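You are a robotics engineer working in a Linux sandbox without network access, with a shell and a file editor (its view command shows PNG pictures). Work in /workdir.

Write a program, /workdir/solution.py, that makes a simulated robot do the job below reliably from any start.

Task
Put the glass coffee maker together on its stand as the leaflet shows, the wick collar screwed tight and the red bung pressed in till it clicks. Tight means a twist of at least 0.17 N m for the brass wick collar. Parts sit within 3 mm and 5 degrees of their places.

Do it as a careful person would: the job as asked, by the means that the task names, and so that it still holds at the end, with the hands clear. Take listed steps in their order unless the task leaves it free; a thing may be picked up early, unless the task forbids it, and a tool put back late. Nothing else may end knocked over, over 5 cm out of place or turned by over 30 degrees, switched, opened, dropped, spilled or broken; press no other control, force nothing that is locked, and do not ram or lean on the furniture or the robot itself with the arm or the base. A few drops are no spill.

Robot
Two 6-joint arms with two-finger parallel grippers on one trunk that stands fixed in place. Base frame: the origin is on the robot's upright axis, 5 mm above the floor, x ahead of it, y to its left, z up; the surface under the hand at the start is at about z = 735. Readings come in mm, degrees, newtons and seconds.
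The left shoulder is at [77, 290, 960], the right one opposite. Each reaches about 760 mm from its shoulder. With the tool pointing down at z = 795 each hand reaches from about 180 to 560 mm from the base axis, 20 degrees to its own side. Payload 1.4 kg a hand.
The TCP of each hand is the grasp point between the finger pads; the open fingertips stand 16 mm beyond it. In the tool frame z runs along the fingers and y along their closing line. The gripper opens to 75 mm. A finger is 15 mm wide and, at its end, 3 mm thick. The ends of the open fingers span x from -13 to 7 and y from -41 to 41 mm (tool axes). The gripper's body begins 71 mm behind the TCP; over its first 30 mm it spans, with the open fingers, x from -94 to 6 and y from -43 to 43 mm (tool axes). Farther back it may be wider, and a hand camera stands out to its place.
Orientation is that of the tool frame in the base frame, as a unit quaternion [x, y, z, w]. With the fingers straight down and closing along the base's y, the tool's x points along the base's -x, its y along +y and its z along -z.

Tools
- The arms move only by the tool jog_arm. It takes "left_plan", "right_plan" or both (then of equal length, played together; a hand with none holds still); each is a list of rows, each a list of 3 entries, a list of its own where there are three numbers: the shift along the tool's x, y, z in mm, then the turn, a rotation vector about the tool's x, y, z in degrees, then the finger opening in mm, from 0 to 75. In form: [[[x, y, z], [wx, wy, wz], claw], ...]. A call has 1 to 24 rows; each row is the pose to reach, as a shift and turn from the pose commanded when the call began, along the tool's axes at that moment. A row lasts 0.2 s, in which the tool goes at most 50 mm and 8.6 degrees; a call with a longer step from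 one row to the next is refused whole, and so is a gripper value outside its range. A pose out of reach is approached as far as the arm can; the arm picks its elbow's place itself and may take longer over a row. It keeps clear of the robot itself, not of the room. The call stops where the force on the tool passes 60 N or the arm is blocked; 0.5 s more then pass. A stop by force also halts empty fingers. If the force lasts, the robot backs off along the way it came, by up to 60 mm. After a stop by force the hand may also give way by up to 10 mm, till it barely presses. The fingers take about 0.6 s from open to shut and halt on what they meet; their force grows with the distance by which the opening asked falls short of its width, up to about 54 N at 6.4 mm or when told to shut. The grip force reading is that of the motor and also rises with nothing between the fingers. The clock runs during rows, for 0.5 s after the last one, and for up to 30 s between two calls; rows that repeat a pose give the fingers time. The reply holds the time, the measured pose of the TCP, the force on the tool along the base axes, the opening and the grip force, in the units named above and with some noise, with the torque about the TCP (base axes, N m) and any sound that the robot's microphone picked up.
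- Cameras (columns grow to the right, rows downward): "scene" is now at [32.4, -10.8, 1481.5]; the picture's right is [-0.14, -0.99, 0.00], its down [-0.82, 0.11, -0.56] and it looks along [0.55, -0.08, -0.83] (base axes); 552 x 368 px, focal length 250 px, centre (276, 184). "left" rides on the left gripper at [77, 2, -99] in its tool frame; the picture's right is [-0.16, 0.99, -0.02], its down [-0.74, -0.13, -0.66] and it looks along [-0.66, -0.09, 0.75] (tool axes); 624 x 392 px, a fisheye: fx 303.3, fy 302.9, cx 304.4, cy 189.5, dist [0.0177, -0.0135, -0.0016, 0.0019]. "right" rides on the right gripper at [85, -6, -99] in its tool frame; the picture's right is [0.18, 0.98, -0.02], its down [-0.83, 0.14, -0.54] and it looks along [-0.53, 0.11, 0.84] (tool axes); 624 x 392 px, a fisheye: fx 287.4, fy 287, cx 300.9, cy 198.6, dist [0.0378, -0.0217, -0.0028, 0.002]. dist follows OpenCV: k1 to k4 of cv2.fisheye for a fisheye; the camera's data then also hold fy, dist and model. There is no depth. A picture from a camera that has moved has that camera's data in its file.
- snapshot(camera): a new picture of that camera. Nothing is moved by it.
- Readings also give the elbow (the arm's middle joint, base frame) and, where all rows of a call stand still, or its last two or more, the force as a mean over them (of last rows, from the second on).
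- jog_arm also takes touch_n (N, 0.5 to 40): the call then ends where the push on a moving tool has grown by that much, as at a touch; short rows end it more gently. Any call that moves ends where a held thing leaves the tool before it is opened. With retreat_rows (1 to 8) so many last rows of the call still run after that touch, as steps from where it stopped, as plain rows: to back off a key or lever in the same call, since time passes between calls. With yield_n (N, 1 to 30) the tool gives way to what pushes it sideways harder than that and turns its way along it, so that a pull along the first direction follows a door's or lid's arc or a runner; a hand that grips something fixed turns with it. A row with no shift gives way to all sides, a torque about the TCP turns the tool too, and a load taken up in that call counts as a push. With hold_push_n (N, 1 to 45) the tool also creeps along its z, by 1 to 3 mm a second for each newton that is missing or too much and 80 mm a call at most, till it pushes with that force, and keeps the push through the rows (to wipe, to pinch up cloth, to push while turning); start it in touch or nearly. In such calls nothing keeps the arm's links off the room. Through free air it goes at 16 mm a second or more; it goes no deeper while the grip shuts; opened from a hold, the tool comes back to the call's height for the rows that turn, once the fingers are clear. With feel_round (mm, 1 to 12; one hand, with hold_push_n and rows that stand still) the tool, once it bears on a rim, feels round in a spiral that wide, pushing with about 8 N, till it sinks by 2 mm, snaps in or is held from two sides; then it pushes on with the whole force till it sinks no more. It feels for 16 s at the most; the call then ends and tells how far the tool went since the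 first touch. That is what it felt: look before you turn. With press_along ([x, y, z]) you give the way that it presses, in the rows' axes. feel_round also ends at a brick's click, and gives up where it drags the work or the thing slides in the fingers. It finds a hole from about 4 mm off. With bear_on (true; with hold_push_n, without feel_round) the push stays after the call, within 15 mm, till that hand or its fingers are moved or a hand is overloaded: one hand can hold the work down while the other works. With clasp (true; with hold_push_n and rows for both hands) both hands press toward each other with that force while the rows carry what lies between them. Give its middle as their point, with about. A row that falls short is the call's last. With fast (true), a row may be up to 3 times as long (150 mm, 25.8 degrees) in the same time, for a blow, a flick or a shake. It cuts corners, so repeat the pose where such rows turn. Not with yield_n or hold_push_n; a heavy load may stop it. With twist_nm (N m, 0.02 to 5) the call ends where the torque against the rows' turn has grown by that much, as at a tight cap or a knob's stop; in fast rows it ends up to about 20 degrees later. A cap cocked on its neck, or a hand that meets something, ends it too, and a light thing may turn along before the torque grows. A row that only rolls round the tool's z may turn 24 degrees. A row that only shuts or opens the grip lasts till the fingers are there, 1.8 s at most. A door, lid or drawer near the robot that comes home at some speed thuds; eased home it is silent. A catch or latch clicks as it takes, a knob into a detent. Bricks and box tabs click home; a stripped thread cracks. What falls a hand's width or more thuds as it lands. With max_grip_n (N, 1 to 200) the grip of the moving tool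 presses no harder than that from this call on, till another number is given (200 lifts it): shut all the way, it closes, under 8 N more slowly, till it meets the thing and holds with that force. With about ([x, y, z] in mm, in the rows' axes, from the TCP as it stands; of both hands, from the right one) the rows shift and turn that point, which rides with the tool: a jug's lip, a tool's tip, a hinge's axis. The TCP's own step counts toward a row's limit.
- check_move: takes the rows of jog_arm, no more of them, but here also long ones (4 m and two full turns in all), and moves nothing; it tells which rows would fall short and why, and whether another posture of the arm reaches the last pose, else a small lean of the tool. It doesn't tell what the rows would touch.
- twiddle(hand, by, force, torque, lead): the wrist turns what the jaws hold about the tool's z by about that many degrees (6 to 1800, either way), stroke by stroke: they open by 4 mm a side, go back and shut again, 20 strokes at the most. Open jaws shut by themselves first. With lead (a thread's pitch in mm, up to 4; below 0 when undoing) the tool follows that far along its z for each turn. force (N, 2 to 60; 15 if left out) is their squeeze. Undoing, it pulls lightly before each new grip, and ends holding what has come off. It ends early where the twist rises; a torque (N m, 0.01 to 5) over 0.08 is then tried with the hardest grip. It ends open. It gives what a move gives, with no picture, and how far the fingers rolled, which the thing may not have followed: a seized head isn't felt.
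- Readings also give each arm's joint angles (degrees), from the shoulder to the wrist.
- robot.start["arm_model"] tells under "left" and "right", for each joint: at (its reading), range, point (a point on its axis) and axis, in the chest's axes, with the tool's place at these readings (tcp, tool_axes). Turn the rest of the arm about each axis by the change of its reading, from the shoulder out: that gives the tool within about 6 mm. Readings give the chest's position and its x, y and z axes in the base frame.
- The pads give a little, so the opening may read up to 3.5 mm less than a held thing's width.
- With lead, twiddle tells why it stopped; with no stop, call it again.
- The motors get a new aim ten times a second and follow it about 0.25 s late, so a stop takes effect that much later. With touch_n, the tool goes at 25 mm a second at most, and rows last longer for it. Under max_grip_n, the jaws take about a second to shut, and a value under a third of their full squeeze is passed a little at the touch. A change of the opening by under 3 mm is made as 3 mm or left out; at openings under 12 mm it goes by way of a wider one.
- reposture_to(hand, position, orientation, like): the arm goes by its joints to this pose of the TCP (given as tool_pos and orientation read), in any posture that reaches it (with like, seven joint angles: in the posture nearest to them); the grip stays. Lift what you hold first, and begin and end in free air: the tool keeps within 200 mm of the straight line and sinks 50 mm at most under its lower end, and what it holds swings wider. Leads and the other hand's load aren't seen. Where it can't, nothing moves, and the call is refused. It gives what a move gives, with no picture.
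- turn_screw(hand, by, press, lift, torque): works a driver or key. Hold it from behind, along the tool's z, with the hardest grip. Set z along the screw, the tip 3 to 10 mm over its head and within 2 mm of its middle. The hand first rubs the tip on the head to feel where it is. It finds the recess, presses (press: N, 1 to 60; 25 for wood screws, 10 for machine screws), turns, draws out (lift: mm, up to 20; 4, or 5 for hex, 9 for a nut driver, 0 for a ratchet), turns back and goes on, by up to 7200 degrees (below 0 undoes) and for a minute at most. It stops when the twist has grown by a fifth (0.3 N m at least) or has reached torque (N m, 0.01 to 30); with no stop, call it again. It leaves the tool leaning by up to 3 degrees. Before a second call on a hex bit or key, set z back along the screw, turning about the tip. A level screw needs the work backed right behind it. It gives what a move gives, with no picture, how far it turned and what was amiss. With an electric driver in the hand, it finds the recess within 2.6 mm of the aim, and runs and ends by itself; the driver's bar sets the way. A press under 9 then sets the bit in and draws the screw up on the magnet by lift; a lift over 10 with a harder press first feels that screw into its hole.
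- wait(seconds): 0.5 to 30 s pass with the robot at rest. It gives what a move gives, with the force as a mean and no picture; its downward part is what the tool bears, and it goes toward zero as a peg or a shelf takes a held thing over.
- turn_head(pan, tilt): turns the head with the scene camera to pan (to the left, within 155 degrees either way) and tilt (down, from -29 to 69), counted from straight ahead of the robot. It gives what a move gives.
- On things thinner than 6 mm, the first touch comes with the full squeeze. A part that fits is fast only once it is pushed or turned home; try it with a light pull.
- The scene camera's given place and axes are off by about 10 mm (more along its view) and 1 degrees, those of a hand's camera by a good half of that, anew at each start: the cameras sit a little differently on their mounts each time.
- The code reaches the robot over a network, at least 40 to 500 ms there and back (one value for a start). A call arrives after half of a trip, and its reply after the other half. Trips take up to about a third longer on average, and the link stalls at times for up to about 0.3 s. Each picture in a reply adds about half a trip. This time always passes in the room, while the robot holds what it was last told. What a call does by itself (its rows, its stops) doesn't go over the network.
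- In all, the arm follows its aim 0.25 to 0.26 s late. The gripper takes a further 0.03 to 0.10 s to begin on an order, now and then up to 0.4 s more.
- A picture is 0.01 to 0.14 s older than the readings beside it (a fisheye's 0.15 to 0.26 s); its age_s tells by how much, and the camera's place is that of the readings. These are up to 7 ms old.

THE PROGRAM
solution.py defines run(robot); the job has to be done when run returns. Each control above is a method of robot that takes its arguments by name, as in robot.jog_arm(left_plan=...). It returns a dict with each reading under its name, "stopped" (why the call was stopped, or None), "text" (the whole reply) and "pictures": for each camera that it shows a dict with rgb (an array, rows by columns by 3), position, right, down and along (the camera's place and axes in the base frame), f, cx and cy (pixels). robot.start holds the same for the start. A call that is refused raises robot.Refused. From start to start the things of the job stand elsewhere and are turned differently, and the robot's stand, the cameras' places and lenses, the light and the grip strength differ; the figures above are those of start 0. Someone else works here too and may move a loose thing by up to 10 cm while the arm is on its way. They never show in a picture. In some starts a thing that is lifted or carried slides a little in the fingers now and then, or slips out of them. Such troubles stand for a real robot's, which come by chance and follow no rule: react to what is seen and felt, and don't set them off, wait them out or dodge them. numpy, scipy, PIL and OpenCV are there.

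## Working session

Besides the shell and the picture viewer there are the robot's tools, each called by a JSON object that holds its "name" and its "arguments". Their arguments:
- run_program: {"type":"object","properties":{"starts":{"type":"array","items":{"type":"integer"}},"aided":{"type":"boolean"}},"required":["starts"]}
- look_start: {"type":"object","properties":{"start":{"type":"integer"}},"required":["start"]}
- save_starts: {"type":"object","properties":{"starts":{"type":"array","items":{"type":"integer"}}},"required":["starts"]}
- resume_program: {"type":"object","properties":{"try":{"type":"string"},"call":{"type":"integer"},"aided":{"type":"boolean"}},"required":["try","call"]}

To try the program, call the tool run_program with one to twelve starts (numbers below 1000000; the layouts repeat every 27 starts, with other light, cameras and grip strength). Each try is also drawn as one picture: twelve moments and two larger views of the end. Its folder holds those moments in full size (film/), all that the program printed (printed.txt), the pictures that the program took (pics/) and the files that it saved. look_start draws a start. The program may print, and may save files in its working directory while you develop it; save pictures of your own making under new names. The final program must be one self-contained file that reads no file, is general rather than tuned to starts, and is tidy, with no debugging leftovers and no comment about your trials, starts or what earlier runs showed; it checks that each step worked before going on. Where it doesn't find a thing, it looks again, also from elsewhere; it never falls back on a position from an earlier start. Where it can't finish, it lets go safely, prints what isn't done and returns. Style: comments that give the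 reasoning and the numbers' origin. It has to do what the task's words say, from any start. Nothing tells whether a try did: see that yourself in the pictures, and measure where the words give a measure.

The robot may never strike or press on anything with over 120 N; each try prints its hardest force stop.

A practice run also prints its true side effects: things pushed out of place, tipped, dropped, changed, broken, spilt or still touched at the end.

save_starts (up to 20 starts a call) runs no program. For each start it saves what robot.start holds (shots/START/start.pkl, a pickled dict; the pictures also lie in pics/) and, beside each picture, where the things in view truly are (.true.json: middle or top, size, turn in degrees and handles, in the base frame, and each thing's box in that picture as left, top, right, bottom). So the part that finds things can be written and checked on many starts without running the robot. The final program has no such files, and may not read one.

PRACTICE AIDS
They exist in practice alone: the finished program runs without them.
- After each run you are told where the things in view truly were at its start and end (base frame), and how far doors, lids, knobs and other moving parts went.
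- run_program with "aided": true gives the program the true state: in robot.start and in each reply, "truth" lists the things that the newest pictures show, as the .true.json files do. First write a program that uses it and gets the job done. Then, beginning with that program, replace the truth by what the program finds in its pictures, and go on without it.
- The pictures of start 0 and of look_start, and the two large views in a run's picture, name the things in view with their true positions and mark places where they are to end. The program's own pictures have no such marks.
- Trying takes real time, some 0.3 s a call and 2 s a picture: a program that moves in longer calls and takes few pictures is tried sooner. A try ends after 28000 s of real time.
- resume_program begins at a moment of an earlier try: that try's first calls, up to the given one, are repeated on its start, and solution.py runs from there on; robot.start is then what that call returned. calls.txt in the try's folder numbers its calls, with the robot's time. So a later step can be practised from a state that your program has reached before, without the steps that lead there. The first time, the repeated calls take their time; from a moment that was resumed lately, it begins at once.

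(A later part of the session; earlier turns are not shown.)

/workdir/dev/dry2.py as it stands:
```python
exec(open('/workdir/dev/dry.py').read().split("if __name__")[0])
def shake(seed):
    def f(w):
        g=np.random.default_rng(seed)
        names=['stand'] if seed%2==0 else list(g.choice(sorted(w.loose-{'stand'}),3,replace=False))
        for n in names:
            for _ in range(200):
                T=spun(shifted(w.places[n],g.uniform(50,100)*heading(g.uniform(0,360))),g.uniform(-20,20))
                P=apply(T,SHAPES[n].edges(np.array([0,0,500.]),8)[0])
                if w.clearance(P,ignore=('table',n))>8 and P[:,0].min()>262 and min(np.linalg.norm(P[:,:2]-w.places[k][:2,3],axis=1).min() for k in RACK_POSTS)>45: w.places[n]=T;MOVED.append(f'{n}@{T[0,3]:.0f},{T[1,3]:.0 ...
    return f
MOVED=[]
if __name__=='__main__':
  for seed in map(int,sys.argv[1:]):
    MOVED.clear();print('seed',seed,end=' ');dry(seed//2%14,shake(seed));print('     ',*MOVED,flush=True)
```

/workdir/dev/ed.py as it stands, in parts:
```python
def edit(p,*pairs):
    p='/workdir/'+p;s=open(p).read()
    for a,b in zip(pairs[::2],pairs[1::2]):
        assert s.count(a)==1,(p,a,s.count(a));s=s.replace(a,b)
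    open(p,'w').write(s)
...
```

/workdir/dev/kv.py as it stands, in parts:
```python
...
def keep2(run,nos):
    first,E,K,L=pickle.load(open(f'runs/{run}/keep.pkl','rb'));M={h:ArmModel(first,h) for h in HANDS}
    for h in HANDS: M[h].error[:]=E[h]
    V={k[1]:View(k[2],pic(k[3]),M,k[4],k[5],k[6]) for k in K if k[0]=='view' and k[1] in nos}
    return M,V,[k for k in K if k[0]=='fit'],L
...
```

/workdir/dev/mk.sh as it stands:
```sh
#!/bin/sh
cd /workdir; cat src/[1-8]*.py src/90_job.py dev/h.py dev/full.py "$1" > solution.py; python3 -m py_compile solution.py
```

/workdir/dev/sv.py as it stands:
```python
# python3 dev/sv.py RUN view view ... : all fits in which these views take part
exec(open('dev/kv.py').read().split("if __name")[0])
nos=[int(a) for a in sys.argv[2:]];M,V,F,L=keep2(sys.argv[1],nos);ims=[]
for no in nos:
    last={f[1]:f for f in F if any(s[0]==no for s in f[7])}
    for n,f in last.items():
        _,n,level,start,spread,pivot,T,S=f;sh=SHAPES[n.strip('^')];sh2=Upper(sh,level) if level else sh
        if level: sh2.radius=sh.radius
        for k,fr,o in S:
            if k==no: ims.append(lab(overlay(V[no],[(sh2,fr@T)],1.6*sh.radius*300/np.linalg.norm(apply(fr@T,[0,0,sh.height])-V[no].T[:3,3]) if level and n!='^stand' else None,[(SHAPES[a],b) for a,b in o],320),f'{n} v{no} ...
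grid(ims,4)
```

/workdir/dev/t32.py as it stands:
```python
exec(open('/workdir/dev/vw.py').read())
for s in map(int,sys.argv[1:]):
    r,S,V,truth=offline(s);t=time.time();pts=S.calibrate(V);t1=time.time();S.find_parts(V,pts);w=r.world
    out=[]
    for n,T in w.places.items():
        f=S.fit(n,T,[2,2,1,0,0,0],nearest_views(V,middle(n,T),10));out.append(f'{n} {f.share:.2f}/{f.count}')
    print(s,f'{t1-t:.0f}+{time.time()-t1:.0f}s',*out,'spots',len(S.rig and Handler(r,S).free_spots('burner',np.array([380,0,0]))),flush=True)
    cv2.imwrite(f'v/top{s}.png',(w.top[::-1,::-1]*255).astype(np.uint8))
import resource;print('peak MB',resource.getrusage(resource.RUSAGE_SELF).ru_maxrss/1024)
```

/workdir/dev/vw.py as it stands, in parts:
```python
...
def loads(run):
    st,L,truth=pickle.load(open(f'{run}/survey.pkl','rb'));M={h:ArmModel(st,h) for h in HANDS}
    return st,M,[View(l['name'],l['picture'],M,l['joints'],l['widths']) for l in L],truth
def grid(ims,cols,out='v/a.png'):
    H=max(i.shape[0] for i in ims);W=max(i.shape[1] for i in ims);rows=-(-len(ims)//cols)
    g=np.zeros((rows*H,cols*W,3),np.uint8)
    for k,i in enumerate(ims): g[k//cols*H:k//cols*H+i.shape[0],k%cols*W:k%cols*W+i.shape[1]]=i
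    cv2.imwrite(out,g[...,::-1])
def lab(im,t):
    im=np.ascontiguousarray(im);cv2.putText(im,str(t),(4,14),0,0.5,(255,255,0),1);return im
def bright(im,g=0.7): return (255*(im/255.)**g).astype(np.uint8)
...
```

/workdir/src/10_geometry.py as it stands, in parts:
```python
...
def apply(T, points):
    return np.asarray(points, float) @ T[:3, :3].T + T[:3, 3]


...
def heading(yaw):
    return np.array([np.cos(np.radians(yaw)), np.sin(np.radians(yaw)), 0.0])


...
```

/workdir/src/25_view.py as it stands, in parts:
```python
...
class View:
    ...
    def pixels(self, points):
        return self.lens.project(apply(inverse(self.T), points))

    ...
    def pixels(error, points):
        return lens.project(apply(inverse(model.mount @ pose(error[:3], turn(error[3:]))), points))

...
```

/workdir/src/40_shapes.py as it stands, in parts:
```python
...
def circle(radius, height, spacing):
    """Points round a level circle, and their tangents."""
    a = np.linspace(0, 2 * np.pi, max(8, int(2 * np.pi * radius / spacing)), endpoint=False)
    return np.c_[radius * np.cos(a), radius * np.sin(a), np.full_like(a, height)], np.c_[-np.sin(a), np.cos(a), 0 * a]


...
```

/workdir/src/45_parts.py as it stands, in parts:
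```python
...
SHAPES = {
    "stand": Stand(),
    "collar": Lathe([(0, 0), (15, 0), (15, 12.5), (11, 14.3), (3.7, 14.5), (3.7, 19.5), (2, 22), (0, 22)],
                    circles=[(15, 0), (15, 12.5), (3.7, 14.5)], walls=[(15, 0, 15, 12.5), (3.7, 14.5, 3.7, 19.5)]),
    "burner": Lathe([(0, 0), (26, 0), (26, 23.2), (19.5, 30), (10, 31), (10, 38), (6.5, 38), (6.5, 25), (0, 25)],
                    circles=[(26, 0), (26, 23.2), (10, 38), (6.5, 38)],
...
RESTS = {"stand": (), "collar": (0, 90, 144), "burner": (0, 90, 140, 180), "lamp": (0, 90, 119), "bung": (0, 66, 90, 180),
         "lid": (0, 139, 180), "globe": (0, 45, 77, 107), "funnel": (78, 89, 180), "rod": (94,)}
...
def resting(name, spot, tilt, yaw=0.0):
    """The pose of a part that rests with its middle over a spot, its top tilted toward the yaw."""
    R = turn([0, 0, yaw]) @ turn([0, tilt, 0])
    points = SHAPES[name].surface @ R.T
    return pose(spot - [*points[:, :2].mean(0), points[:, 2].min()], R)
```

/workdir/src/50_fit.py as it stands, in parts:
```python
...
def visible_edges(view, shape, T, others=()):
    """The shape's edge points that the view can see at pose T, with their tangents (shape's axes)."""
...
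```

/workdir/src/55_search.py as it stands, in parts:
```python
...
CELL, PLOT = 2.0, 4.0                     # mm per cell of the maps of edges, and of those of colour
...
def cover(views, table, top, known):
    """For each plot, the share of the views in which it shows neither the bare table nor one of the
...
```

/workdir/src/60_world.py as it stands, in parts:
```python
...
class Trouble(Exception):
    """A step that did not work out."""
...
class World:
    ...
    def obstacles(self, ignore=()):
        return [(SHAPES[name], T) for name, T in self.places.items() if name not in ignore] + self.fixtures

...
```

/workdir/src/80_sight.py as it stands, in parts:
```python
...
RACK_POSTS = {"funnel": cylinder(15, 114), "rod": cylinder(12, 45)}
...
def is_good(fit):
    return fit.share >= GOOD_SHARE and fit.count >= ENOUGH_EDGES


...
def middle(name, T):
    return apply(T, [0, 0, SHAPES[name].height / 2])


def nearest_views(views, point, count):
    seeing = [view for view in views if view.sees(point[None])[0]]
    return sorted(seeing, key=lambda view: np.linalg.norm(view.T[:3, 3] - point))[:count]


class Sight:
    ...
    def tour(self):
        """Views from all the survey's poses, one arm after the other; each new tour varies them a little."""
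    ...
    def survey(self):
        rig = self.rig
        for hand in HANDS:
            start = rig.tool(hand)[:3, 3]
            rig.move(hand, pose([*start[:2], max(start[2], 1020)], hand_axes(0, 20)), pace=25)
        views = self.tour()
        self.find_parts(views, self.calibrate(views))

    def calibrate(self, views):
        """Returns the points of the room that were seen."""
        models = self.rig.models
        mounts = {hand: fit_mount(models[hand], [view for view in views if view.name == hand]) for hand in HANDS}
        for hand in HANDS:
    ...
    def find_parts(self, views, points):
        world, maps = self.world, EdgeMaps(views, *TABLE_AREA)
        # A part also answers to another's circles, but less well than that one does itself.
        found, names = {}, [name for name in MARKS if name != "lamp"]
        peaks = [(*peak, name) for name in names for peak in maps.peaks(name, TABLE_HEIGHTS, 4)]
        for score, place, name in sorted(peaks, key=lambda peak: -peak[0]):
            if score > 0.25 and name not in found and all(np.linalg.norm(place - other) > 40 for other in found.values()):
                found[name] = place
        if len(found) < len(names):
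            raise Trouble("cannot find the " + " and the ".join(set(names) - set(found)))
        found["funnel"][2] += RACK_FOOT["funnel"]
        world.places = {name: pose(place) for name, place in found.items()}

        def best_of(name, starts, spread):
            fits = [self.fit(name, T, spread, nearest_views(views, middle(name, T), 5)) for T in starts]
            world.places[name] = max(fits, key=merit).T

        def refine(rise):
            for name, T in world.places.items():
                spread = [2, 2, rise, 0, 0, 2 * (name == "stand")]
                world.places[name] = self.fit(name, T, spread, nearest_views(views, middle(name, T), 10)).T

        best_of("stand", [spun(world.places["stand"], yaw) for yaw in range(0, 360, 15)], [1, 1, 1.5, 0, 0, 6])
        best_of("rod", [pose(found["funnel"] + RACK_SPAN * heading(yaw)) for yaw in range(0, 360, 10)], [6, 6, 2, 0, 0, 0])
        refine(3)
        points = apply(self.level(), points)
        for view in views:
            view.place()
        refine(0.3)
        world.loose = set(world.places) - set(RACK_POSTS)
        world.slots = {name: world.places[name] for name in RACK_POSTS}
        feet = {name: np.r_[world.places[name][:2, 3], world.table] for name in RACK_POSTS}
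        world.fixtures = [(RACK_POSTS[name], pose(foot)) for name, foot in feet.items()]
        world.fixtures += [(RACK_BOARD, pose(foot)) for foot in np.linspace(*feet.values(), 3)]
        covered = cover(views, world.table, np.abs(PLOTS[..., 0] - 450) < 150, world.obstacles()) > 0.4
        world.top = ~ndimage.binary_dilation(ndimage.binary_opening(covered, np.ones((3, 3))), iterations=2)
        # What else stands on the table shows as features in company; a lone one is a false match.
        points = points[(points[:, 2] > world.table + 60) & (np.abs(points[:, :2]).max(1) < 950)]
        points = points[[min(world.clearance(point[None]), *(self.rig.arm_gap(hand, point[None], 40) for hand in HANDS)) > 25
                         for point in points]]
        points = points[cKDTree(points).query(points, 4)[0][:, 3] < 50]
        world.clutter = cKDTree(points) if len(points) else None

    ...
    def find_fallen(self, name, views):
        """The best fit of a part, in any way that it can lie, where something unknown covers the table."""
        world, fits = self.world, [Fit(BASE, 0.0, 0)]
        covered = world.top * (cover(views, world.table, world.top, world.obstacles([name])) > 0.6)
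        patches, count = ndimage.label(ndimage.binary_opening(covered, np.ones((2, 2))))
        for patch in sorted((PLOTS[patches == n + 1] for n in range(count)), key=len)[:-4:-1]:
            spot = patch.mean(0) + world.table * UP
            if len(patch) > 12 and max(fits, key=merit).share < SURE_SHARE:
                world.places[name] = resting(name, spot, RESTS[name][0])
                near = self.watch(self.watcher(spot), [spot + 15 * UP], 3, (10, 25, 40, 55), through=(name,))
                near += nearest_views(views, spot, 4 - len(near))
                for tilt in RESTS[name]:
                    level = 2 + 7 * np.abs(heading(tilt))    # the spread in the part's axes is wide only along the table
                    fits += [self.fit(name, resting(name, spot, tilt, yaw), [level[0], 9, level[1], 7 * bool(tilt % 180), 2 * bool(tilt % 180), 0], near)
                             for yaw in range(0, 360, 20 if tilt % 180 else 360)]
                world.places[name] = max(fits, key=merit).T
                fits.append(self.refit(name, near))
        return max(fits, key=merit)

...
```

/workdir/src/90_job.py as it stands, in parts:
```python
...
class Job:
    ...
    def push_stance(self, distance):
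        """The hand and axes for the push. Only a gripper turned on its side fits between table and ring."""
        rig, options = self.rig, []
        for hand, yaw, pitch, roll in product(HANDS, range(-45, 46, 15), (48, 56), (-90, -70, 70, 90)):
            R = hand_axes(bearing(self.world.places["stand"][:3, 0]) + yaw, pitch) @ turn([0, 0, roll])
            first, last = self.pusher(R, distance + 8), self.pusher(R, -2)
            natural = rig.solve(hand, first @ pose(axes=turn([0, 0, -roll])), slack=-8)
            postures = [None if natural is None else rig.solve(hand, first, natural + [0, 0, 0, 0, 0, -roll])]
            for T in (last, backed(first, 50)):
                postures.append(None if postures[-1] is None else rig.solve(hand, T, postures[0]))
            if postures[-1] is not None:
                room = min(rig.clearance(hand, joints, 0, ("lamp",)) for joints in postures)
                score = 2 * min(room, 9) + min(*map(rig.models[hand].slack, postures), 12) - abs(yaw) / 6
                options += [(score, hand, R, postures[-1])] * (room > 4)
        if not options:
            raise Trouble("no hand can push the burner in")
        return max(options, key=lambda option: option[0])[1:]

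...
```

```bash
cd /workdir && python3 - <<'EOF'
exec(open('dev/ed.py').read())
edit('src/90_job.py','range(-45, 46, 15), (48, 56),','range(-45, 46, 15), (40, 48, 56),','2 * min(room, 9) + min(','2 * min(room, 10) + min(')
edit('src/80_sight.py','''        if len(found) < len(names):
            raise Trouble("cannot find the " + " and the ".join(set(names) - set(found)))
''','''        if not {"stand", "funnel"} <= set(found):
            raise Trouble("cannot find the stand and the rack")
''','''            for name, T in world.places.items():
                spread = [2, 2, rise, 0, 0, 2 * (name == "stand")]
                world.places[name] = self.fit(name, T, spread, nearest_views(views, middle(name, T), 10)).T
''','''            for name, T in list(world.places.items()):
                fit = self.fit(name, T, [2, 2, rise, 0, 0, 2 * (name == "stand")], nearest_views(views, middle(name, T), 10))
                world.places[name] = fit.T
                if not is_good(fit):
                    del world.places[name]
                    if name in ("stand", *RACK_POSTS):
                        raise Trouble(f"cannot find the {name}")
''','''        refine(0.3)
        world.loose = set(world.places) - set(RACK_POSTS)
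''','''        refine(0.3)
        self.map_room(views, points)
        for name in sorted(set(names) - set(world.places)):    # it may lie on another face
            fit = self.find_fallen(name, views)
            if not is_good(fit):
                raise Trouble(f"cannot find the {name}")
            world.places[name] = fit.T
        world.loose = set(world.places) - set(RACK_POSTS)

    def map_room(self, views, points):
        """Note the rack, the table's free top and what else stands there."""
        world = self.world
''')
EOF
sed -n '/def find_parts/,/def level/p' src/80_sight.py; OMP_NUM_THREADS=2 python3 dev/t32.py 9;  python3 - <<'EOF'
import cv2,numpy as np
ims=[cv2.copyMakeBorder(cv2.imread(f'/workdir/v/top{s}.png'),2,2,2,2,cv2.BORDER_CONSTANT,value=(0,0,255)) for s in range(14)]+[np.zeros((129,274,3),np.uint8)]*2
cv2.imwrite('/workdir/v/a.png',np.vstack([np.hstack(ims[i:i+4]) for i in range(0,16,4)]))
EOF
```

```text
    def find_parts(self, views, points):
        world, maps = self.world, EdgeMaps(views, *TABLE_AREA)
        # A part also answers to another's circles, but less well than that one does itself.
        found, names = {}, [name for name in MARKS if name != "lamp"]
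        peaks = [(*peak, name) for name in names for peak in maps.peaks(name, TABLE_HEIGHTS, 4)]
        for score, place, name in sorted(peaks, key=lambda peak: -peak[0]):
            if score > 0.25 and name not in found and all(np.linalg.norm(place - other) > 40 for other in found.values()):
                found[name] = place
        if not {"stand", "funnel"} <= set(found):
            raise Trouble("cannot find the stand and the rack")
        found["funnel"][2] += RACK_FOOT["funnel"]
        world.places = {name: pose(place) for name, place in found.items()}

        def best_of(name, starts, spread):
            fits = [self.fit(name, T, spread, nearest_views(views, middle(name, T), 5)) for T in starts]
            world.places[name] = max(fits, key=merit).T

        def refine(rise):
            for name, T in list(world.places.items()):
                fit = self.fit(name, T, [2, 2, rise, 0, 0, 2 * (name == "stand")], nearest_views(views, middle(name, T), 10))
                world.places[name] = fit.T
                if not is_good(fit):
                    del world.places[name]
                    if name in ("stand", *RACK_POSTS):
                        raise Trouble(f"cannot find the {name}")

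        best_of("stand", [spun(world.places["stand"], yaw) for yaw in range(0, 360, 15)], [1, 1, 1.5, 0, 0, 6])
        best_of("rod", [pose(found["funnel"] + RACK_SPAN * heading(yaw)) for yaw in range(0, 360, 10)], [6, 6, 2, 0, 0, 0])
        refine(3)
        points = apply(self.level(), points)
        for view in views:
            view.place()
        refine(0.3)
        self.map_room(views, points)
        for name in sorted(set(names) - set(world.places)):    # it may lie on another face
            fit = self.find_fallen(name, views)
            if not is_good(fit):
                raise Trouble(f"cannot find the {name}")
            world.places[name] = fit.T
        world.loose = set(world.places) - set(RACK_POSTS)

    def map_room(self, views, points):
        """Note the rack, the table's free top and what else stands there."""
        world = self.world
        world.slots = {name: world.places[name] for name in RACK_POSTS}
        feet = {name: np.r_[world.places[name][:2, 3], world.table] for name in RACK_POSTS}
        world.fixtures = [(RACK_POSTS[name], pose(foot)) for name, foot in feet.items()]
        world.fixtures += [(RACK_BOARD, pose(foot)) for foot in np.linspace(*feet.values(), 3)]
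        covered = cover(views, world.table, np.abs(PLOTS[..., 0] - 450) < 150, world.obstacles()) > 0.4
        world.top = ~ndimage.binary_dilation(ndimage.binary_opening(covered, np.ones((3, 3))), iterations=2)
        # What else stands on the table shows as features in company; a lone one is a false match.
        points = points[(points[:, 2] > world.table + 60) & (np.abs(points[:, :2]).max(1) < 950)]
        points = points[[min(world.clearance(point[None]), *(self.rig.arm_gap(hand, point[None], 40) for hand in HANDS)) > 25
                         for point in points]]
        points = points[cKDTree(points).query(points, 4)[0][:, 3] < 50]
        world.clutter = cKDTree(points) if len(points) else None

    def level(self):
9 6+36s stand 0.79/3791 lid 0.74/1081 bung 0.81/486 funnel 0.52/1805 burner 0.61/983 collar 0.89/364 globe 0.64/1531 rod 0.83/396 spots 168
peak MB 363.765625
```

View /workdir/v/a.png

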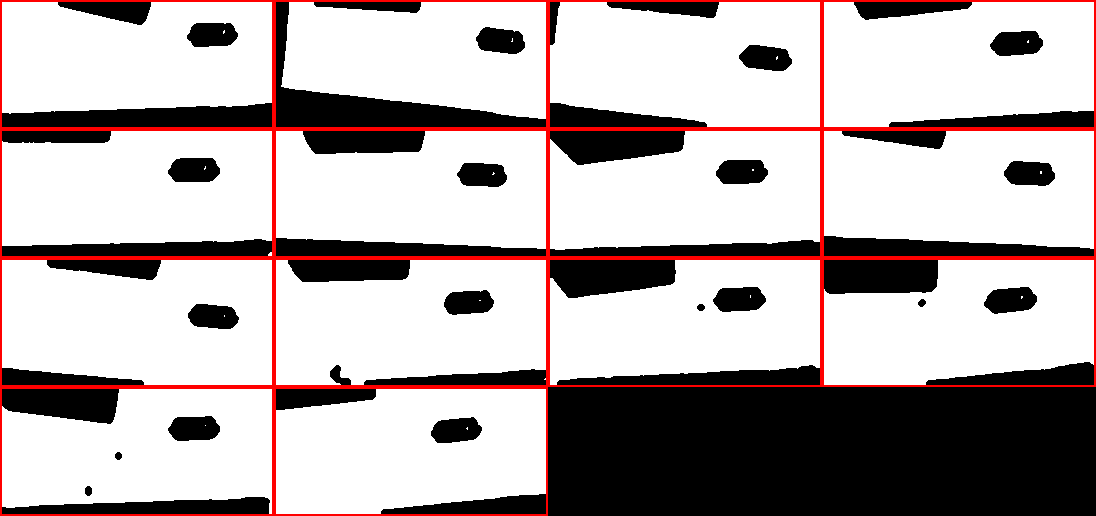

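```bash
cd /workdir && python3 - <<'EOF'
exec(open('dev/ed.py').read())
edit('src/80_sight.py','''        views = self.tour()
        self.find_parts(views, self.calibrate(views))
''','''        views = self.tour()
        try:
            self.find_parts(views, self.calibrate(views))
        except Trouble:
            self.world.places = {}    # none of it can be trusted
            raise
''','''        covered = world.top * (cover(views, world.table, world.top, world.obstacles([name])) > 0.6)
''','''        gaps = ndimage.label(~world.top)[0]
        area = world.top | (np.bincount(gaps.ravel())[gaps] < (100 / PLOT) ** 2)    # so small a gap may be the part itself
        covered = area & (cover(views, world.table, world.top, world.obstacles([name])) > 0.6)
''','''                for tilt in RESTS[name]:
                    level = 2 + 7 * np.abs(heading(tilt))    # the spread in the part's axes is wide only along the table
                    fits += [self.fit(name, resting(name, spot, tilt, yaw), [level[0], 9, level[1], 7 * bool(tilt % 180), 2 * bool(tilt % 180), 0], near)
                             for yaw in range(0, 360, 20 if tilt % 180 else 360)]
''','''                for tilt in RESTS[name]:
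                    # The spread, in the part's own axes, is wide only along the table.
                    level, lies = 2 + 7 * np.abs(heading(tilt)), 0 < tilt < 180
                    spread = [level[0], 9, level[1], 7 * lies, 2 * lies, 0]
                    fits += [self.fit(name, resting(name, spot, tilt, yaw), spread, near) for yaw in range(0, 360, 20 if lies else 360)]
''')
EOF
OMP_NUM_THREADS=2 python3 dev/dry2.py 64 | cut -c1-250;  python3 dev/dry.py 3 | cut -c1-250; sh dev/mk.sh dev/x17.py; df -h /workdir | tail -1; free -m
```

```text
seed 64 4 [396. -15.] 15 36s calls 245 rows 2069 looks 98 burner:l25(32) put380,220 collar:l0(34) put320,120 lamp:r50(17) push:l globe:l50(34) bung:l36(34) funnel:r70(34) RRT4/0.6s rod:r44(34) drop1 lid:r44(34)
      stand@396,-15
3 [507.  11.] -18 32s calls 230 rows 1941 looks 95 collar:l0(25) put320,20 lamp:l50(27) push:l globe:l50(34) bung:l36(34) funnel:r70(34) rod:r44(34) drop1 lid:l44(34)
/dev/vda        252G  4.7G   77G   6% /
               total        used        free      shared  buff/cache   available
Mem:            3984         330        3347          13         533        3654
Swap:              0           0           0
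```

{"name": "run_program", "arguments": {"starts": [27,28,29,30,32,33,35,37,38], "aided": true}}

```text
start 27: the program ran to its end; ended at 1041 s after 628 calls; force stops 0; side effects: none; picture: runs/037_start27/film.png
truly, at the start (base frame, mm): coffee maker stand middle [521.0, -139.0, 780.0], turned -68.0 degrees; copper spirit burner middle [402.0, -326.0, 754.0], turned -110.0 degrees; glass globe middle [481.0, 211.0, 798.0], turned -94.0 degrees; glass funnel middle [585.0, -363.0, 846.0], turned -88.0 degrees; blue filter rod middle [582.0, -273.0, 801.0], turned -88.0 degrees; black funnel lid middle [390.0, 116.0, 753.0], turned -119.0 degrees; brass wick collar middle [497.0, 34.0, 746.0], turned -81.0 degrees; red rubber bung middle [396.0, 20.0, 749.0], turned -116.0 degrees
truly, at the end (base frame, mm): coffee maker stand middle [521.0, -139.0, 780.0], turned -68.0 degrees; copper spirit burner middle [533.0, -133.0, 768.0], turned 37.0 degrees; glass globe middle [533.0, -135.0, 874.0], turned -124.0 degrees; glass funnel middle [532.0, -136.0, 944.0], turned -54.0 degrees; blue filter rod middle [532.0, -136.0, 984.0], turned -81.0 degrees; black funnel lid middle [533.0, -136.0, 1051.0], turned -151.0 degrees; brass wick collar middle [533.0, -133.0, 790.0], turned 172.0 degrees; red rubber bung middle [533.0, -135.0, 935.0], turned -142.0 degrees

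start 28: the program ran to its end; ended at 1186 s after 579 calls; force stops 0; side effects: none; picture: runs/037_start28/film.png
truly, at the start (base frame, mm): coffee maker stand middle [501.0, -148.0, 783.0], turned -115.0 degrees; copper spirit burner middle [388.0, 40.0, 757.0], turned -111.0 degrees; glass globe middle [562.0, 204.0, 800.0], turned -55.0 degrees; glass funnel middle [561.0, -427.0, 849.0], turned -97.0 degrees; blue filter rod middle [571.0, -337.0, 804.0], turned -97.0 degrees; black funnel lid middle [360.0, -328.0, 755.0], turned -87.0 degrees; brass wick collar middle [464.0, 143.0, 749.0], turned -80.0 degrees; red rubber bung middle [602.0, -64.0, 751.0], turned -120.0 degrees
truly, at the end (base frame, mm): coffee maker stand middle [501.0, -148.0, 783.0], turned -115.0 degrees; copper spirit burner middle [513.0, -155.0, 771.0], turned 50.0 degrees; glass globe middle [512.0, -154.0, 876.0], turned -90.0 degrees; glass funnel middle [512.0, -154.0, 947.0], turned -64.0 degrees; blue filter rod middle [512.0, -154.0, 987.0], turned -64.0 degrees; black funnel lid middle [512.0, -155.0, 1054.0], turned -18.0 degrees; brass wick collar middle [513.0, -155.0, 793.0], turned 78.0 degrees; red rubber bung middle [512.0, -154.0, 938.0], turned -64.0 degrees

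start 29: the program ran to its end; ended at 1137 s after 632 calls; force stops 0; side effects: none; picture: runs/037_start29/film.png
truly, at the start (base frame, mm): coffee maker stand middle [530.0, -102.0, 778.0], turned -57.0 degrees; copper spirit burner middle [343.0, 43.0, 752.0], turned -69.0 degrees; glass globe middle [620.0, 128.0, 795.0], turned -130.0 degrees; glass funnel middle [497.0, -387.0, 844.0], turned -97.0 degrees; blue filter rod middle [508.0, -298.0, 799.0], turned -97.0 degrees; black funnel lid middle [401.0, -305.0, 750.0], turned -112.0 degrees; brass wick collar middle [402.0, 63.0, 744.0], turned -136.0 degrees; red rubber bung middle [438.0, 100.0, 746.0], turned -95.0 degrees
truly, at the end (base frame, mm): coffee maker stand middle [530.0, -102.0, 778.0], turned -57.0 degrees; copper spirit burner middle [541.0, -95.0, 766.0], turned 138.0 degrees; glass globe middle [540.0, -95.0, 871.0], turned -149.0 degrees; glass funnel middle [376.0, -118.0, 758.0], turned -139.0 degrees; blue filter rod middle [508.0, -298.0, 799.0], turned -97.0 degrees; black funnel lid middle [401.0, -305.0, 750.0], turned -112.0 degrees; brass wick collar middle [541.0, -95.0, 788.0], turned -12.0 degrees; red rubber bung middle [540.0, -95.0, 932.0], turned -116.0 degrees
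Putting the funnel through the bung: cannot see the funnel over the bung
Putting the funnel through the bung: cannot see the funnel over the bung
Putting the funnel through the bung: cannot see the funnel over the bung
Putting the funnel through the bung: cannot see the funnel over the bung
Putting the funnel through the bung: cannot see the funnel over the bung

start 30: the program ran to its end; ended at 1098 s after 629 calls; force stops 0; side effects: none; picture: runs/037_start30/film.png
truly, at the start (base frame, mm): coffee maker stand middle [489.0, 18.0, 785.0], turned -107.0 degrees; copper spirit burner middle [321.0, 94.0, 759.0], turned -100.0 degrees; glass globe middle [563.0, 266.0, 802.0], turned -130.0 degrees; glass funnel middle [552.0, -293.0, 851.0], turned -85.0 degrees; blue filter rod middle [545.0, -203.0, 806.0], turned -85.0 degrees; black funnel lid middle [328.0, -240.0, 757.0], turned -125.0 degrees; brass wick collar middle [506.0, 160.0, 751.0], turned -77.0 degrees; red rubber bung middle [426.0, 219.0, 753.0], turned -104.0 degrees
truly, at the end (base frame, mm): coffee maker stand middle [489.0, 18.0, 785.0], turned -107.0 degrees; copper spirit burner middle [501.0, 13.0, 773.0], turned -166.0 degrees; glass globe middle [501.0, 14.0, 878.0], turned -159.0 degrees; glass funnel middle [501.0, 14.0, 949.0], turned -47.0 degrees; blue filter rod middle [501.0, 14.0, 988.0], turned -77.0 degrees; black funnel lid middle [501.0, 15.0, 1055.0], turned -89.0 degrees; brass wick collar middle [501.0, 13.0, 795.0], turned -148.0 degrees; red rubber bung middle [501.0, 14.0, 939.0], turned -125.0 degrees
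Putting the lid on: the lid slipped out of the left hand

start 32: the program ran to its end; ended at 1468 s after 786 calls; force stops 0; side effects: none; picture: runs/037_start32/film.png
truly, at the start (base frame, mm): coffee maker stand middle [481.0, -97.0, 777.0], turned -100.0 degrees; copper spirit burner middle [474.0, 51.0, 751.0], turned -88.0 degrees; glass globe middle [563.0, 192.0, 795.0], turned -85.0 degrees; glass funnel middle [538.0, -348.0, 843.0], turned -92.0 degrees; blue filter rod middle [541.0, -258.0, 798.0], turned -92.0 degrees; black funnel lid middle [352.0, -208.0, 750.0], turned -114.0 degrees; brass wick collar middle [395.0, 153.0, 743.0], turned -114.0 degrees; red rubber bung middle [463.0, 165.0, 746.0], turned -101.0 degrees
truly, at the end (base frame, mm): coffee maker stand middle [481.0, -97.0, 777.0], turned -100.0 degrees; copper spirit burner middle [493.0, -98.0, 765.0], turned 48.0 degrees; glass globe middle [492.0, -99.0, 871.0], turned -116.0 degrees; glass funnel middle [492.0, -99.0, 941.0], turned -61.0 degrees; blue filter rod middle [492.0, -100.0, 981.0], turned -75.0 degrees; black funnel lid middle [492.0, -100.0, 1048.0], turned -136.0 degrees; brass wick collar middle [493.0, -98.0, 787.0], turned 49.0 degrees; red rubber bung middle [492.0, -99.0, 932.0], turned -126.0 degrees
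Setting the globe into the ring: cannot see the globe over the stand
Putting the funnel through the bung: cannot see the funnel over the bung
Putting the funnel through the bung: cannot see the funnel over the bung
Putting the funnel through the bung: the funnel does not find the way into the bung

start 33: the program ran to its end; ended at 1041 s after 572 calls; force stops 0; side effects: none; picture: runs/037_start33/film.png
truly, at the start (base frame, mm): coffee maker stand middle [513.0, 2.0, 782.0], turned -93.0 degrees; copper spirit burner middle [404.0, 106.0, 756.0], turned -99.0 degrees; glass globe middle [461.0, 268.0, 799.0], turned -86.0 degrees; glass funnel middle [565.0, -293.0, 848.0], turned -88.0 degrees; blue filter rod middle [561.0, -203.0, 803.0], turned -88.0 degrees; black funnel lid middle [381.0, -173.0, 754.0], turned -54.0 degrees; brass wick collar middle [311.0, 214.0, 748.0], turned -80.0 degrees; red rubber bung middle [502.0, 153.0, 750.0], turned -93.0 degrees; leaflet middle [728.0, 216.0, 870.0], turned -83.0 degrees
truly, at the end (base frame, mm): coffee maker stand middle [513.0, 2.0, 782.0], turned -93.0 degrees; copper spirit burner middle [526.0, 2.0, 770.0], turned 115.0 degrees; glass globe middle [525.0, 0.0, 875.0], turned -115.0 degrees; glass funnel middle [525.0, 0.0, 946.0], turned -56.0 degrees; blue filter rod middle [525.0, 0.0, 986.0], turned -66.0 degrees; black funnel lid middle [526.0, -1.0, 1052.0], turned -30.0 degrees; brass wick collar middle [526.0, 2.0, 792.0], turned 123.0 degrees; red rubber bung middle [525.0, 0.0, 936.0], turned -108.0 degrees

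start 35: the program ran to its end; ended at 1241 s after 635 calls; force stops 0; side effects: none; picture: runs/037_start35/film.png
truly, at the start (base frame, mm): coffee maker stand middle [488.0, -115.0, 780.0], turned -54.0 degrees; copper spirit burner middle [431.0, 90.0, 754.0], turned -92.0 degrees; glass globe middle [597.0, 179.0, 798.0], turned -124.0 degrees; glass funnel middle [489.0, -369.0, 846.0], turned -95.0 degrees; blue filter rod middle [498.0, -279.0, 801.0], turned -95.0 degrees; black funnel lid middle [377.0, -334.0, 753.0], turned -106.0 degrees; brass wick collar middle [502.0, 147.0, 746.0], turned -144.0 degrees; red rubber bung middle [378.0, 186.0, 749.0], turned -92.0 degrees
truly, at the end (base frame, mm): coffee maker stand middle [488.0, -115.0, 780.0], turned -54.0 degrees; copper spirit burner middle [498.0, -107.0, 768.0], turned 51.0 degrees; glass globe middle [498.0, -108.0, 874.0], turned -154.0 degrees; glass funnel middle [497.0, -108.0, 945.0], turned -62.0 degrees; blue filter rod middle [497.0, -108.0, 984.0], turned -62.0 degrees; black funnel lid middle [498.0, -109.0, 1051.0], turned -32.0 degrees; brass wick collar middle [498.0, -107.0, 791.0], turned 79.0 degrees; red rubber bung middle [498.0, -108.0, 935.0], turned -125.0 degrees

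start 37: the program ran to its end; ended at 1395 s after 748 calls; force stops 0; side effects: none; picture: runs/037_start37/film.png
truly, at the start (base frame, mm): coffee maker stand middle [485.0, -12.0, 775.0], turned -109.0 degrees; copper spirit burner middle [380.0, 303.0, 749.0], turned -62.0 degrees; glass globe middle [514.0, 297.0, 793.0], turned -120.0 degrees; glass funnel middle [575.0, -279.0, 841.0], turned -87.0 degrees; blue filter rod middle [570.0, -189.0, 796.0], turned -87.0 degrees; black funnel lid middle [375.0, 183.0, 748.0], turned -62.0 degrees; brass wick collar middle [553.0, 224.0, 741.0], turned -57.0 degrees; red rubber bung middle [439.0, -236.0, 744.0], turned -59.0 degrees; leaflet middle [713.0, 252.0, 863.0], turned -82.0 degrees
truly, at the end (base frame, mm): coffee maker stand middle [485.0, -12.0, 775.0], turned -109.0 degrees; copper spirit burner middle [496.0, -17.0, 763.0], turned -167.0 degrees; glass globe middle [496.0, -16.0, 869.0], turned -156.0 degrees; glass funnel middle [496.0, -16.0, 939.0], turned -61.0 degrees; blue filter rod middle [496.0, -16.0, 979.0], turned -61.0 degrees; black funnel lid middle [497.0, -16.0, 1046.0], turned -86.0 degrees; brass wick collar middle [496.0, -17.0, 785.0], turned -63.0 degrees; red rubber bung middle [496.0, -16.0, 930.0], turned -37.0 degrees
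Putting the filter rod into the funnel: the rod sticks in the funnel
Putting the filter rod into the funnel: the rod sticks in the funnel
Putting the filter rod into the funnel: the rod sticks in the funnel

start 38: the program ran to its end; ended at 906 s after 509 calls; force stops 0; side effects: none; picture: runs/037_start38/film.png
truly, at the start (base frame, mm): coffee maker stand middle [492.0, 55.0, 781.0], turned -80.0 degrees; copper spirit burner middle [429.0, 154.0, 755.0], turned -60.0 degrees; glass globe middle [527.0, 275.0, 799.0], turned -101.0 degrees; glass funnel middle [575.0, -273.0, 847.0], turned -84.0 degrees; blue filter rod middle [566.0, -184.0, 802.0], turned -84.0 degrees; black funnel lid middle [365.0, -148.0, 754.0], turned -121.0 degrees; brass wick collar middle [530.0, 176.0, 747.0], turned -108.0 degrees; red rubber bung middle [328.0, 192.0, 750.0], turned -67.0 degrees; leaflet middle [713.0, 292.0, 869.0], turned -90.0 degrees
truly, at the end (base frame, mm): coffee maker stand middle [492.0, 55.0, 781.0], turned -80.0 degrees; copper spirit burner middle [503.0, 57.0, 769.0], turned -172.0 degrees; glass globe middle [503.0, 57.0, 875.0], turned -128.0 degrees; glass funnel middle [575.0, -273.0, 847.0], turned -84.0 degrees; blue filter rod middle [566.0, -184.0, 802.0], turned -84.0 degrees; black funnel lid middle [365.0, -148.0, 754.0], turned -121.0 degrees; brass wick collar middle [503.0, 57.0, 791.0], turned 16.0 degrees; red rubber bung middle [503.0, 56.0, 937.0], turned -91.0 degrees
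Pressing the bung in: cannot see the bung in the globe's neck
Pressing the bung in: cannot see the bung in the globe's neck
Pressing the bung in: the left arm did not get through
Pressing the bung in: cannot see the bung in the globe's neck
Pressing the bung in: cannot see the bung in the globe's neck
```

```bash
cd /workdir; grep -n "step6\|TROUBLE" runs/037_start29/dbg.txt | cut -c1-150; awk '/assemble funnel/{f=1} f' runs/037_start29/dbg.txt | head -60 | cut -c1-170; cat src/50_fit.py
```

```text
278:== mark step6 call 439
316:TROUBLE 475 Trouble('cannot see the funnel over the bung') line_up < enter < insert < assemble < <lambda>
348:TROUBLE 494 Trouble('cannot see the funnel over the bung') line_up < enter < insert < assemble < <lambda>
380:TROUBLE 513 Trouble('cannot see the funnel over the bung') line_up < enter < insert < assemble < <lambda>
412:TROUBLE 532 Trouble('cannot see the funnel over the bung') line_up < enter < insert < assemble < <lambda>
444:TROUBLE 551 Trouble('cannot see the funnel over the bung') line_up < enter < insert < assemble < <lambda>
439 801s >assemble funnel
439 801s >fetch funnel [534.2 -95.  842.9]
440 806s >pick funnel Plan(score=34.0, hand='right', pitch=70)
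442 812s >review right [ 491.1 -387.3  899.3]
442 812s >close_on right funnel -11.43798096871299
     fit funnel   [444] d [ 2.4 -0.7  0.4] rot [-0.4 -0.1  0. ] share 0.55 n 332
     fit funnel   [448] d [ 0.5 -0.6  1. ] rot [-0.1 -0.7  0. ] share 0.62 n 408
   closed True 72.5 | true [497.0, -387.0] foot 748.0 tilt 0
     lift F 0.0 [-0.2 -0.  -3.6] z 902 ang 0.6
     lift F 0.7 [-0.8  0.6 -3.4] z 902 ang 0.5
     lift F 1.4 [-0.4  0.8 -1.5] z 905 ang 0.4
     lift F 1.7 [ 4.2 -0.5  9.3] z 934 ang 1.8
     lift F 0.7 [-1.5 -0.2 -5.7] z 948 ang 0.7
     lift F 1.7 [-0.9  0.3 -2.2] z 950 ang 0.6
     lift F 2.1 [ 1.5 -0.2  1.7] z 972 ang 0.3
     lift F 1.8 [1.4 0.1 0.6] z 992 ang 0.3
     lift F 1.7 [ 0.3  0.3 -0.2] z 1012 ang 0.2
     lift F 1.7 [ 0.5 -0.1  0.1] z 1019 ang 0.1
461 839s >measure_grip right
     fit funnel   [463] d [ 0.5 -0.2 -0.3] rot [-0.1  0.3  0.2] share 0.15 n 424
     fit funnel   [463] d [-5.9 -0.2 -5.8] rot [-0.1 -0.2  0.3] share 0.14 n 393
   grip False [ 498.  -390.1  863.8] lean 0.9 | true [494.0, -386.0] foot 832.0 tilt 1
463 840s >insert right
463 840s >bring right [534.2 -95.  842.9]
464 847s >measure_grip right
     fit funnel   [466] d [-2.  -0.2 -0.4] rot [-0.1  0.9  0.3] share 0.19 n 414
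     fit funnel   [466] d [-1.1 -0.3 -1.4] rot [ 0.1  4.6 -0.1] share 0.23 n 446
   grip False [530.  -94.5 961.2] lean 0.6 | true [521.0, -101.0] foot 926.0 tilt 5
466 848s >review right [534.2 -95.  842.9]
466 848s >enter right 23.39292038236868
467 851s >watch left
473 863s >line_up right 23.39292038236868 3.0
     fit ^bung    [470] d [-0.  -0.7 -0.4] rot [ 0.  0. -0.] share 0.42 n 103
     fit ^bung    [473] d [ 0.1 -2.6 -1.4] rot [ 0.  0. -0.] share 0.53 n 127
     fit ^bung    [475] d [0. 0. 0.] rot [0. 0. 0.] share 0.00 n 0
     fit funnel   [470, 473] d [-4.5 -4.6  0.3] rot [-0.2 -0.2 -0. ] share 0.22 n 458
TROUBLE 475 Trouble('cannot see the funnel over the bung') line_up < enter < insert < assemble < <lambda>
      truth stand  [530.0, -102.0, 778.0] yaw -57.0 tilt 0 [733.0, 823.0]
      truth burner  [541.0, -95.0, 766.0] yaw 138.0 tilt 0 [747.0, 785.0]
      truth globe  [540.0, -95.0, 871.0] yaw -152.0 tilt 0 [809.0, 934.0]
      truth funnel  [523.0, -104.0, 1018.0] yaw -58.0 tilt 7 [918.0, 1118.0]
      truth rod  [508.0, -298.0, 799.0] yaw -97.0 tilt 0 [750.0, 848.0]
      truth lid  [401.0, -305.0, 750.0] yaw -112.0 tilt 0 [733.0, 768.0]
      truth collar  [541.0, -95.0, 788.0] yaw -12.0 tilt 0 [777.0, 799.0]
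      truth bung  [540.0, -95.0, 932.0] yaw -119.0 tilt 0 [919.0, 946.0]
      truth leaflet  [795.0, 66.0, 865.0] yaw -96.0 tilt 0 [733.0, 998.0]
== mark trouble1 call 475
   time 864.6
475 865s >recover cannot see the funnel over the bung
476 867s >refresh
     fit lid      [480, 482] d [-0.   1.4 -1.1] rot [-0.  0.  0.] share 0.73 n 70
     fit stand    [480, 482] d [-0.1  0.3 -0.2] rot [ 0.  0. -0.] share 0.71 n 168
482 878s >assemble funnel
482 878s >fetch funnel [534.2 -95.  842.9]
482 878s >insert right
482 878s >bring right [534.2 -95.  842.9]
483 884s >measure_grip right
     fit funnel   [485] d [-0.4 -0.7 -0.1] rot [-0.1  0.2  0.2] share 0.14 n 397
     fit funnel   [485] d [-7.5 -0.6 -2.9] rot [-0.1  0.7  0.1] share 0.15 n 352
   grip False [529.6 -96.5 961.3] lean 0.5 | true [522.0, -99.0] foot 925.0 tilt 2


# ---------------------------------------------------- fitting shapes to edges

# Brightness and two colour differences of the smoothed picture; colour counts for more, because
# shading and reflections change it less.
CHANNELS = np.array([[0.33, 0.34, 0.33], [1.0, -1.0, 0.0], [0.5, 0.5, -1.0]], np.float32)
FAINT_EDGE = 0.012    # change per pixel in these channels that stands clear of the cameras' grain


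def visible_edges(view, shape, T, others=()):
    """The shape's edge points that the view can see at pose T, with their tangents (shape's axes)."""
    eye = apply(inverse(T), view.T[:3, 3])
    points, tangents = shape.edges(eye, max(1.0, np.linalg.norm(eye - [0, 0, shape.height / 2]) / 130))
    seen = view.sees(apply(T, points))
    points, tangents = points[seen], tangents[seen]
    sight = points[:, None] + np.r_[1.5:40:1.5, 40:200:4][:, None] * unit(eye - points)[:, None]
    seen = shape.distance(sight).min(1, initial=1) > -0.45
    sight = apply(T, sight)
    for other, place in others:
        seen &= other.distance(apply(inverse(place), sight)).min(1, initial=1) > 0.3
    hand = OTHER[view.name]
    seen &= ~in_gripper(apply(inverse(view.hands[hand]), sight), view.widths[hand], 1.5).any(1)
    centres, radii = arm_balls(view.models[hand], *view.arms[hand][:2])
    centres, rays = apply(inverse(T), centres) - eye, points - eye
    share = np.clip(rays @ centres.T / (rays ** 2).sum(1, keepdims=True), 0, 1)
    seen &= (np.linalg.norm(share[..., None] * rays[:, None] - centres, axis=-1) > radii).all(1)
    return points[seen], tangents[seen]


def edge_profiles(view, points, tangents, reach):
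    """Edge strength across each point, in half pixels out to the reach, and how the point's
    distance across its edge changes per mm that it moves (base axes)."""
    q = apply(inverse(view.T), points)
    J = view.lens.jacobian(q) @ view.T[:3, :3].T
    along = unit((J @ tangents[..., None])[..., 0])
    across = along[:, ::-1] * [1, -1]
    line = view.lens.project(q)[:, None] + np.arange(-reach - 0.5, reach + 0.6, 0.5)[:, None] * across[:, None]
    colour = sum(sample(view.smooth, line + k * along[:, None]) for k in (-1, 0, 1)) @ CHANNELS.T / 3
    return np.linalg.norm(colour[:, 2:] - colour[:, :-2], axis=-1), (across[:, None] @ J)[:, 0]


def moved(T, step, pivot):
    """T after a shift and a turn about a point, both in its own axes."""
    R = turn(step[3:])
    return T @ pose(step[:3] + pivot - R @ pivot, R)


Fit = namedtuple("Fit", "T share count")    # a pose, the share of the edge points found in place, the number in view


def fit_shape(shape, start, spread, sightings, pivot=(0, 0, 0)):
    """Fit a pose to the edges in one or more views.

    spread is how far the start may be off: shifts and turns (about pivot) in the shape's axes, zero
    for what is known. A sighting is (view, frame, others): the pose is sought in that frame, such
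    as the hand that holds the part, and others are the (shape, pose) pairs that may hide it.
    """
    pivot, spread = np.asarray(pivot, float), np.maximum(np.asarray(spread, float), 1e-4)
    random = np.random.default_rng(0)

    def measure(state, edges, reach):
        profiles, rows = [], []
        for (view, frame, _), (points, tangents) in zip(sightings, edges):
            if len(points):
                T = frame @ moved(start, state, pivot)
                strength, gradient = edge_profiles(view, apply(T, points), tangents @ T[:3, :3].T, reach)
                gradient = gradient @ (frame @ start)[:3, :3]
                profiles.append(strength)
                rows.append(np.c_[gradient, np.radians(np.cross((points - pivot) @ turn(state[3:]).T, gradient))])
        return np.vstack(profiles), np.vstack(rows)

    def find_edges(state):
        edges = [visible_edges(view, shape, frame @ moved(start, state, pivot), others) for view, frame, others in sightings]
        return edges if sum(len(points) for points, _ in edges) >= 12 else None

    state = np.zeros(6)
    # Search: score a cloud of poses by the edges that they would lie on, and narrow it round the best.
    for scale in (1.0, 0.4):
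        edges = find_edges(state)
        if edges is None:
            return Fit(start, 0.0, 0)
        reach = 40 if scale == 1 else 20
        profiles, J = measure(state, edges, reach)
        if len(J) > 500:
            chosen = random.choice(len(J), 500, replace=False)
            profiles, J = profiles[chosen], J[chosen]
        ridges = np.maximum(profiles - 0.7 * ndimage.uniform_filter1d(profiles, 9), 0)
        ridges = ridges / (ridges + FAINT_EDGE)
        cloud = random.normal(size=(2500, 6)) * spread * scale
        cloud[0] = 0
        for blur, jitter in ((3.0, 0.3), (2.0, 0.15), (1.2, 0.07), (0.8, 0.03), (0.8, 0.0)):
            index = np.clip(2 * (cloud @ J.T + reach) + 0.5, 0, 4 * reach).astype(int)
            score = ndimage.gaussian_filter1d(ridges, blur)[np.arange(len(J)), index].mean(1)
            best = cloud[np.argsort(0.002 * (((state + cloud) / spread) ** 2).sum(1) - score)[:40]]
            cloud = np.vstack([best, np.repeat(best, 15, 0) + random.normal(size=(600, 6)) * spread * scale * jitter])
        state = state + best[0]
    # Polish: least squares on the nearest edges, with strays weighted down.
    edges = find_edges(state) or edges
    for tolerance in (1.0, 0.7, 0.5, 0.5):
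        profiles, J = measure(state, edges, 2)
        place, height = peak(profiles)
        miss = 0.5 * place - 2
        found = (np.abs(miss) < 1.6) & (height > FAINT_EDGE)
        weight = found * height / (height + 3 * FAINT_EDGE) / (1 + (miss / tolerance) ** 2) ** 2
        information = J.T @ (J * weight[:, None]) + np.diag(spread ** -2)
        state = state + np.linalg.solve(information, J.T @ (weight * miss) - state / spread ** 2)
    fitting = found & (np.abs(miss) < 0.8)
    return Fit(moved(start, state, pivot), float(fitting.mean()), len(fitting))
```

```bash
cd /workdir && python3 dev/sv.py 037_start29 448 463 466 470 473; cp v/a.png v/b.png; python3 - <<'EOF'
exec(open('dev/kv.py').read().split("if __name")[0])
M,V,F,L=keep2('037_start29',[448,463,466,470]);ims=[]
for no,v in V.items():
    im=bright(v.rgb).copy()
    if 'right' in v.loads:
        T=v.hands['right']@v.loads['right'][1];P,_=visible_edges(v,SHAPES['funnel'],T)
        for p in v.pixels(apply(T,P)): cv2.circle(im,tuple(np.round(p).astype(int)),1,(0,255,0),-1)
    ims.append(lab(im[::-1,::-1],no))
grid(ims,2)
for c in range(446,476):
    t=[t for t in L[c-1][2].get('truth') or [] if t['name']=='glass funnel']
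    if L[c-1][0]=='snapshot' and t: print(c,t[0]['centre'],t[0]['tilt'],t[0]['foot_top_z'])
    elif 'right_width' in L[c-1][2]: print(c,L[c-1][2]['right_width'],L[c-1][2]['right_grasp_force'],end=' | ')
EOF
```

```text
446 75.0 0.1 | 447 75.0 0.0 | 448 [497.0, -387.0, 844.0] 0 [748.0, 940.0]
449 75.0 0.0 | 450 75.0 0.0 | 451 72.5 26.8 | 452 72.5 26.2 | 453 72.5 26.8 | 454 72.5 26.7 | 455 72.0 25.1 | 456 72.0 26.0 | 457 72.0 25.7 | 458 72.0 25.3 | 459 72.0 24.9 | 460 72.0 25.4 | 461 72.0 25.6 | 462 72.0 25.2 | 463 [494.0, -386.0, 928.0] 1 [832.0, 1025.0]
464 72.0 24.3 | 465 72.0 24.7 | 466 [521.0, -101.0, 1026.0] 5 [926.0, 1125.0]
467 72.0 24.3 | 468 72.0 25.1 | 469 72.0 24.3 | 470 [523.0, -104.0, 1018.0] 7 [918.0, 1118.0]
471 72.0 24.8 | 472 72.0 24.7 | 473 [523.0, -104.0, 1018.0] 7 [918.0, 1118.0]
474 72.0 25.1 | 475 [523.0, -104.0, 1018.0] 7 [918.0, 1118.0]
```

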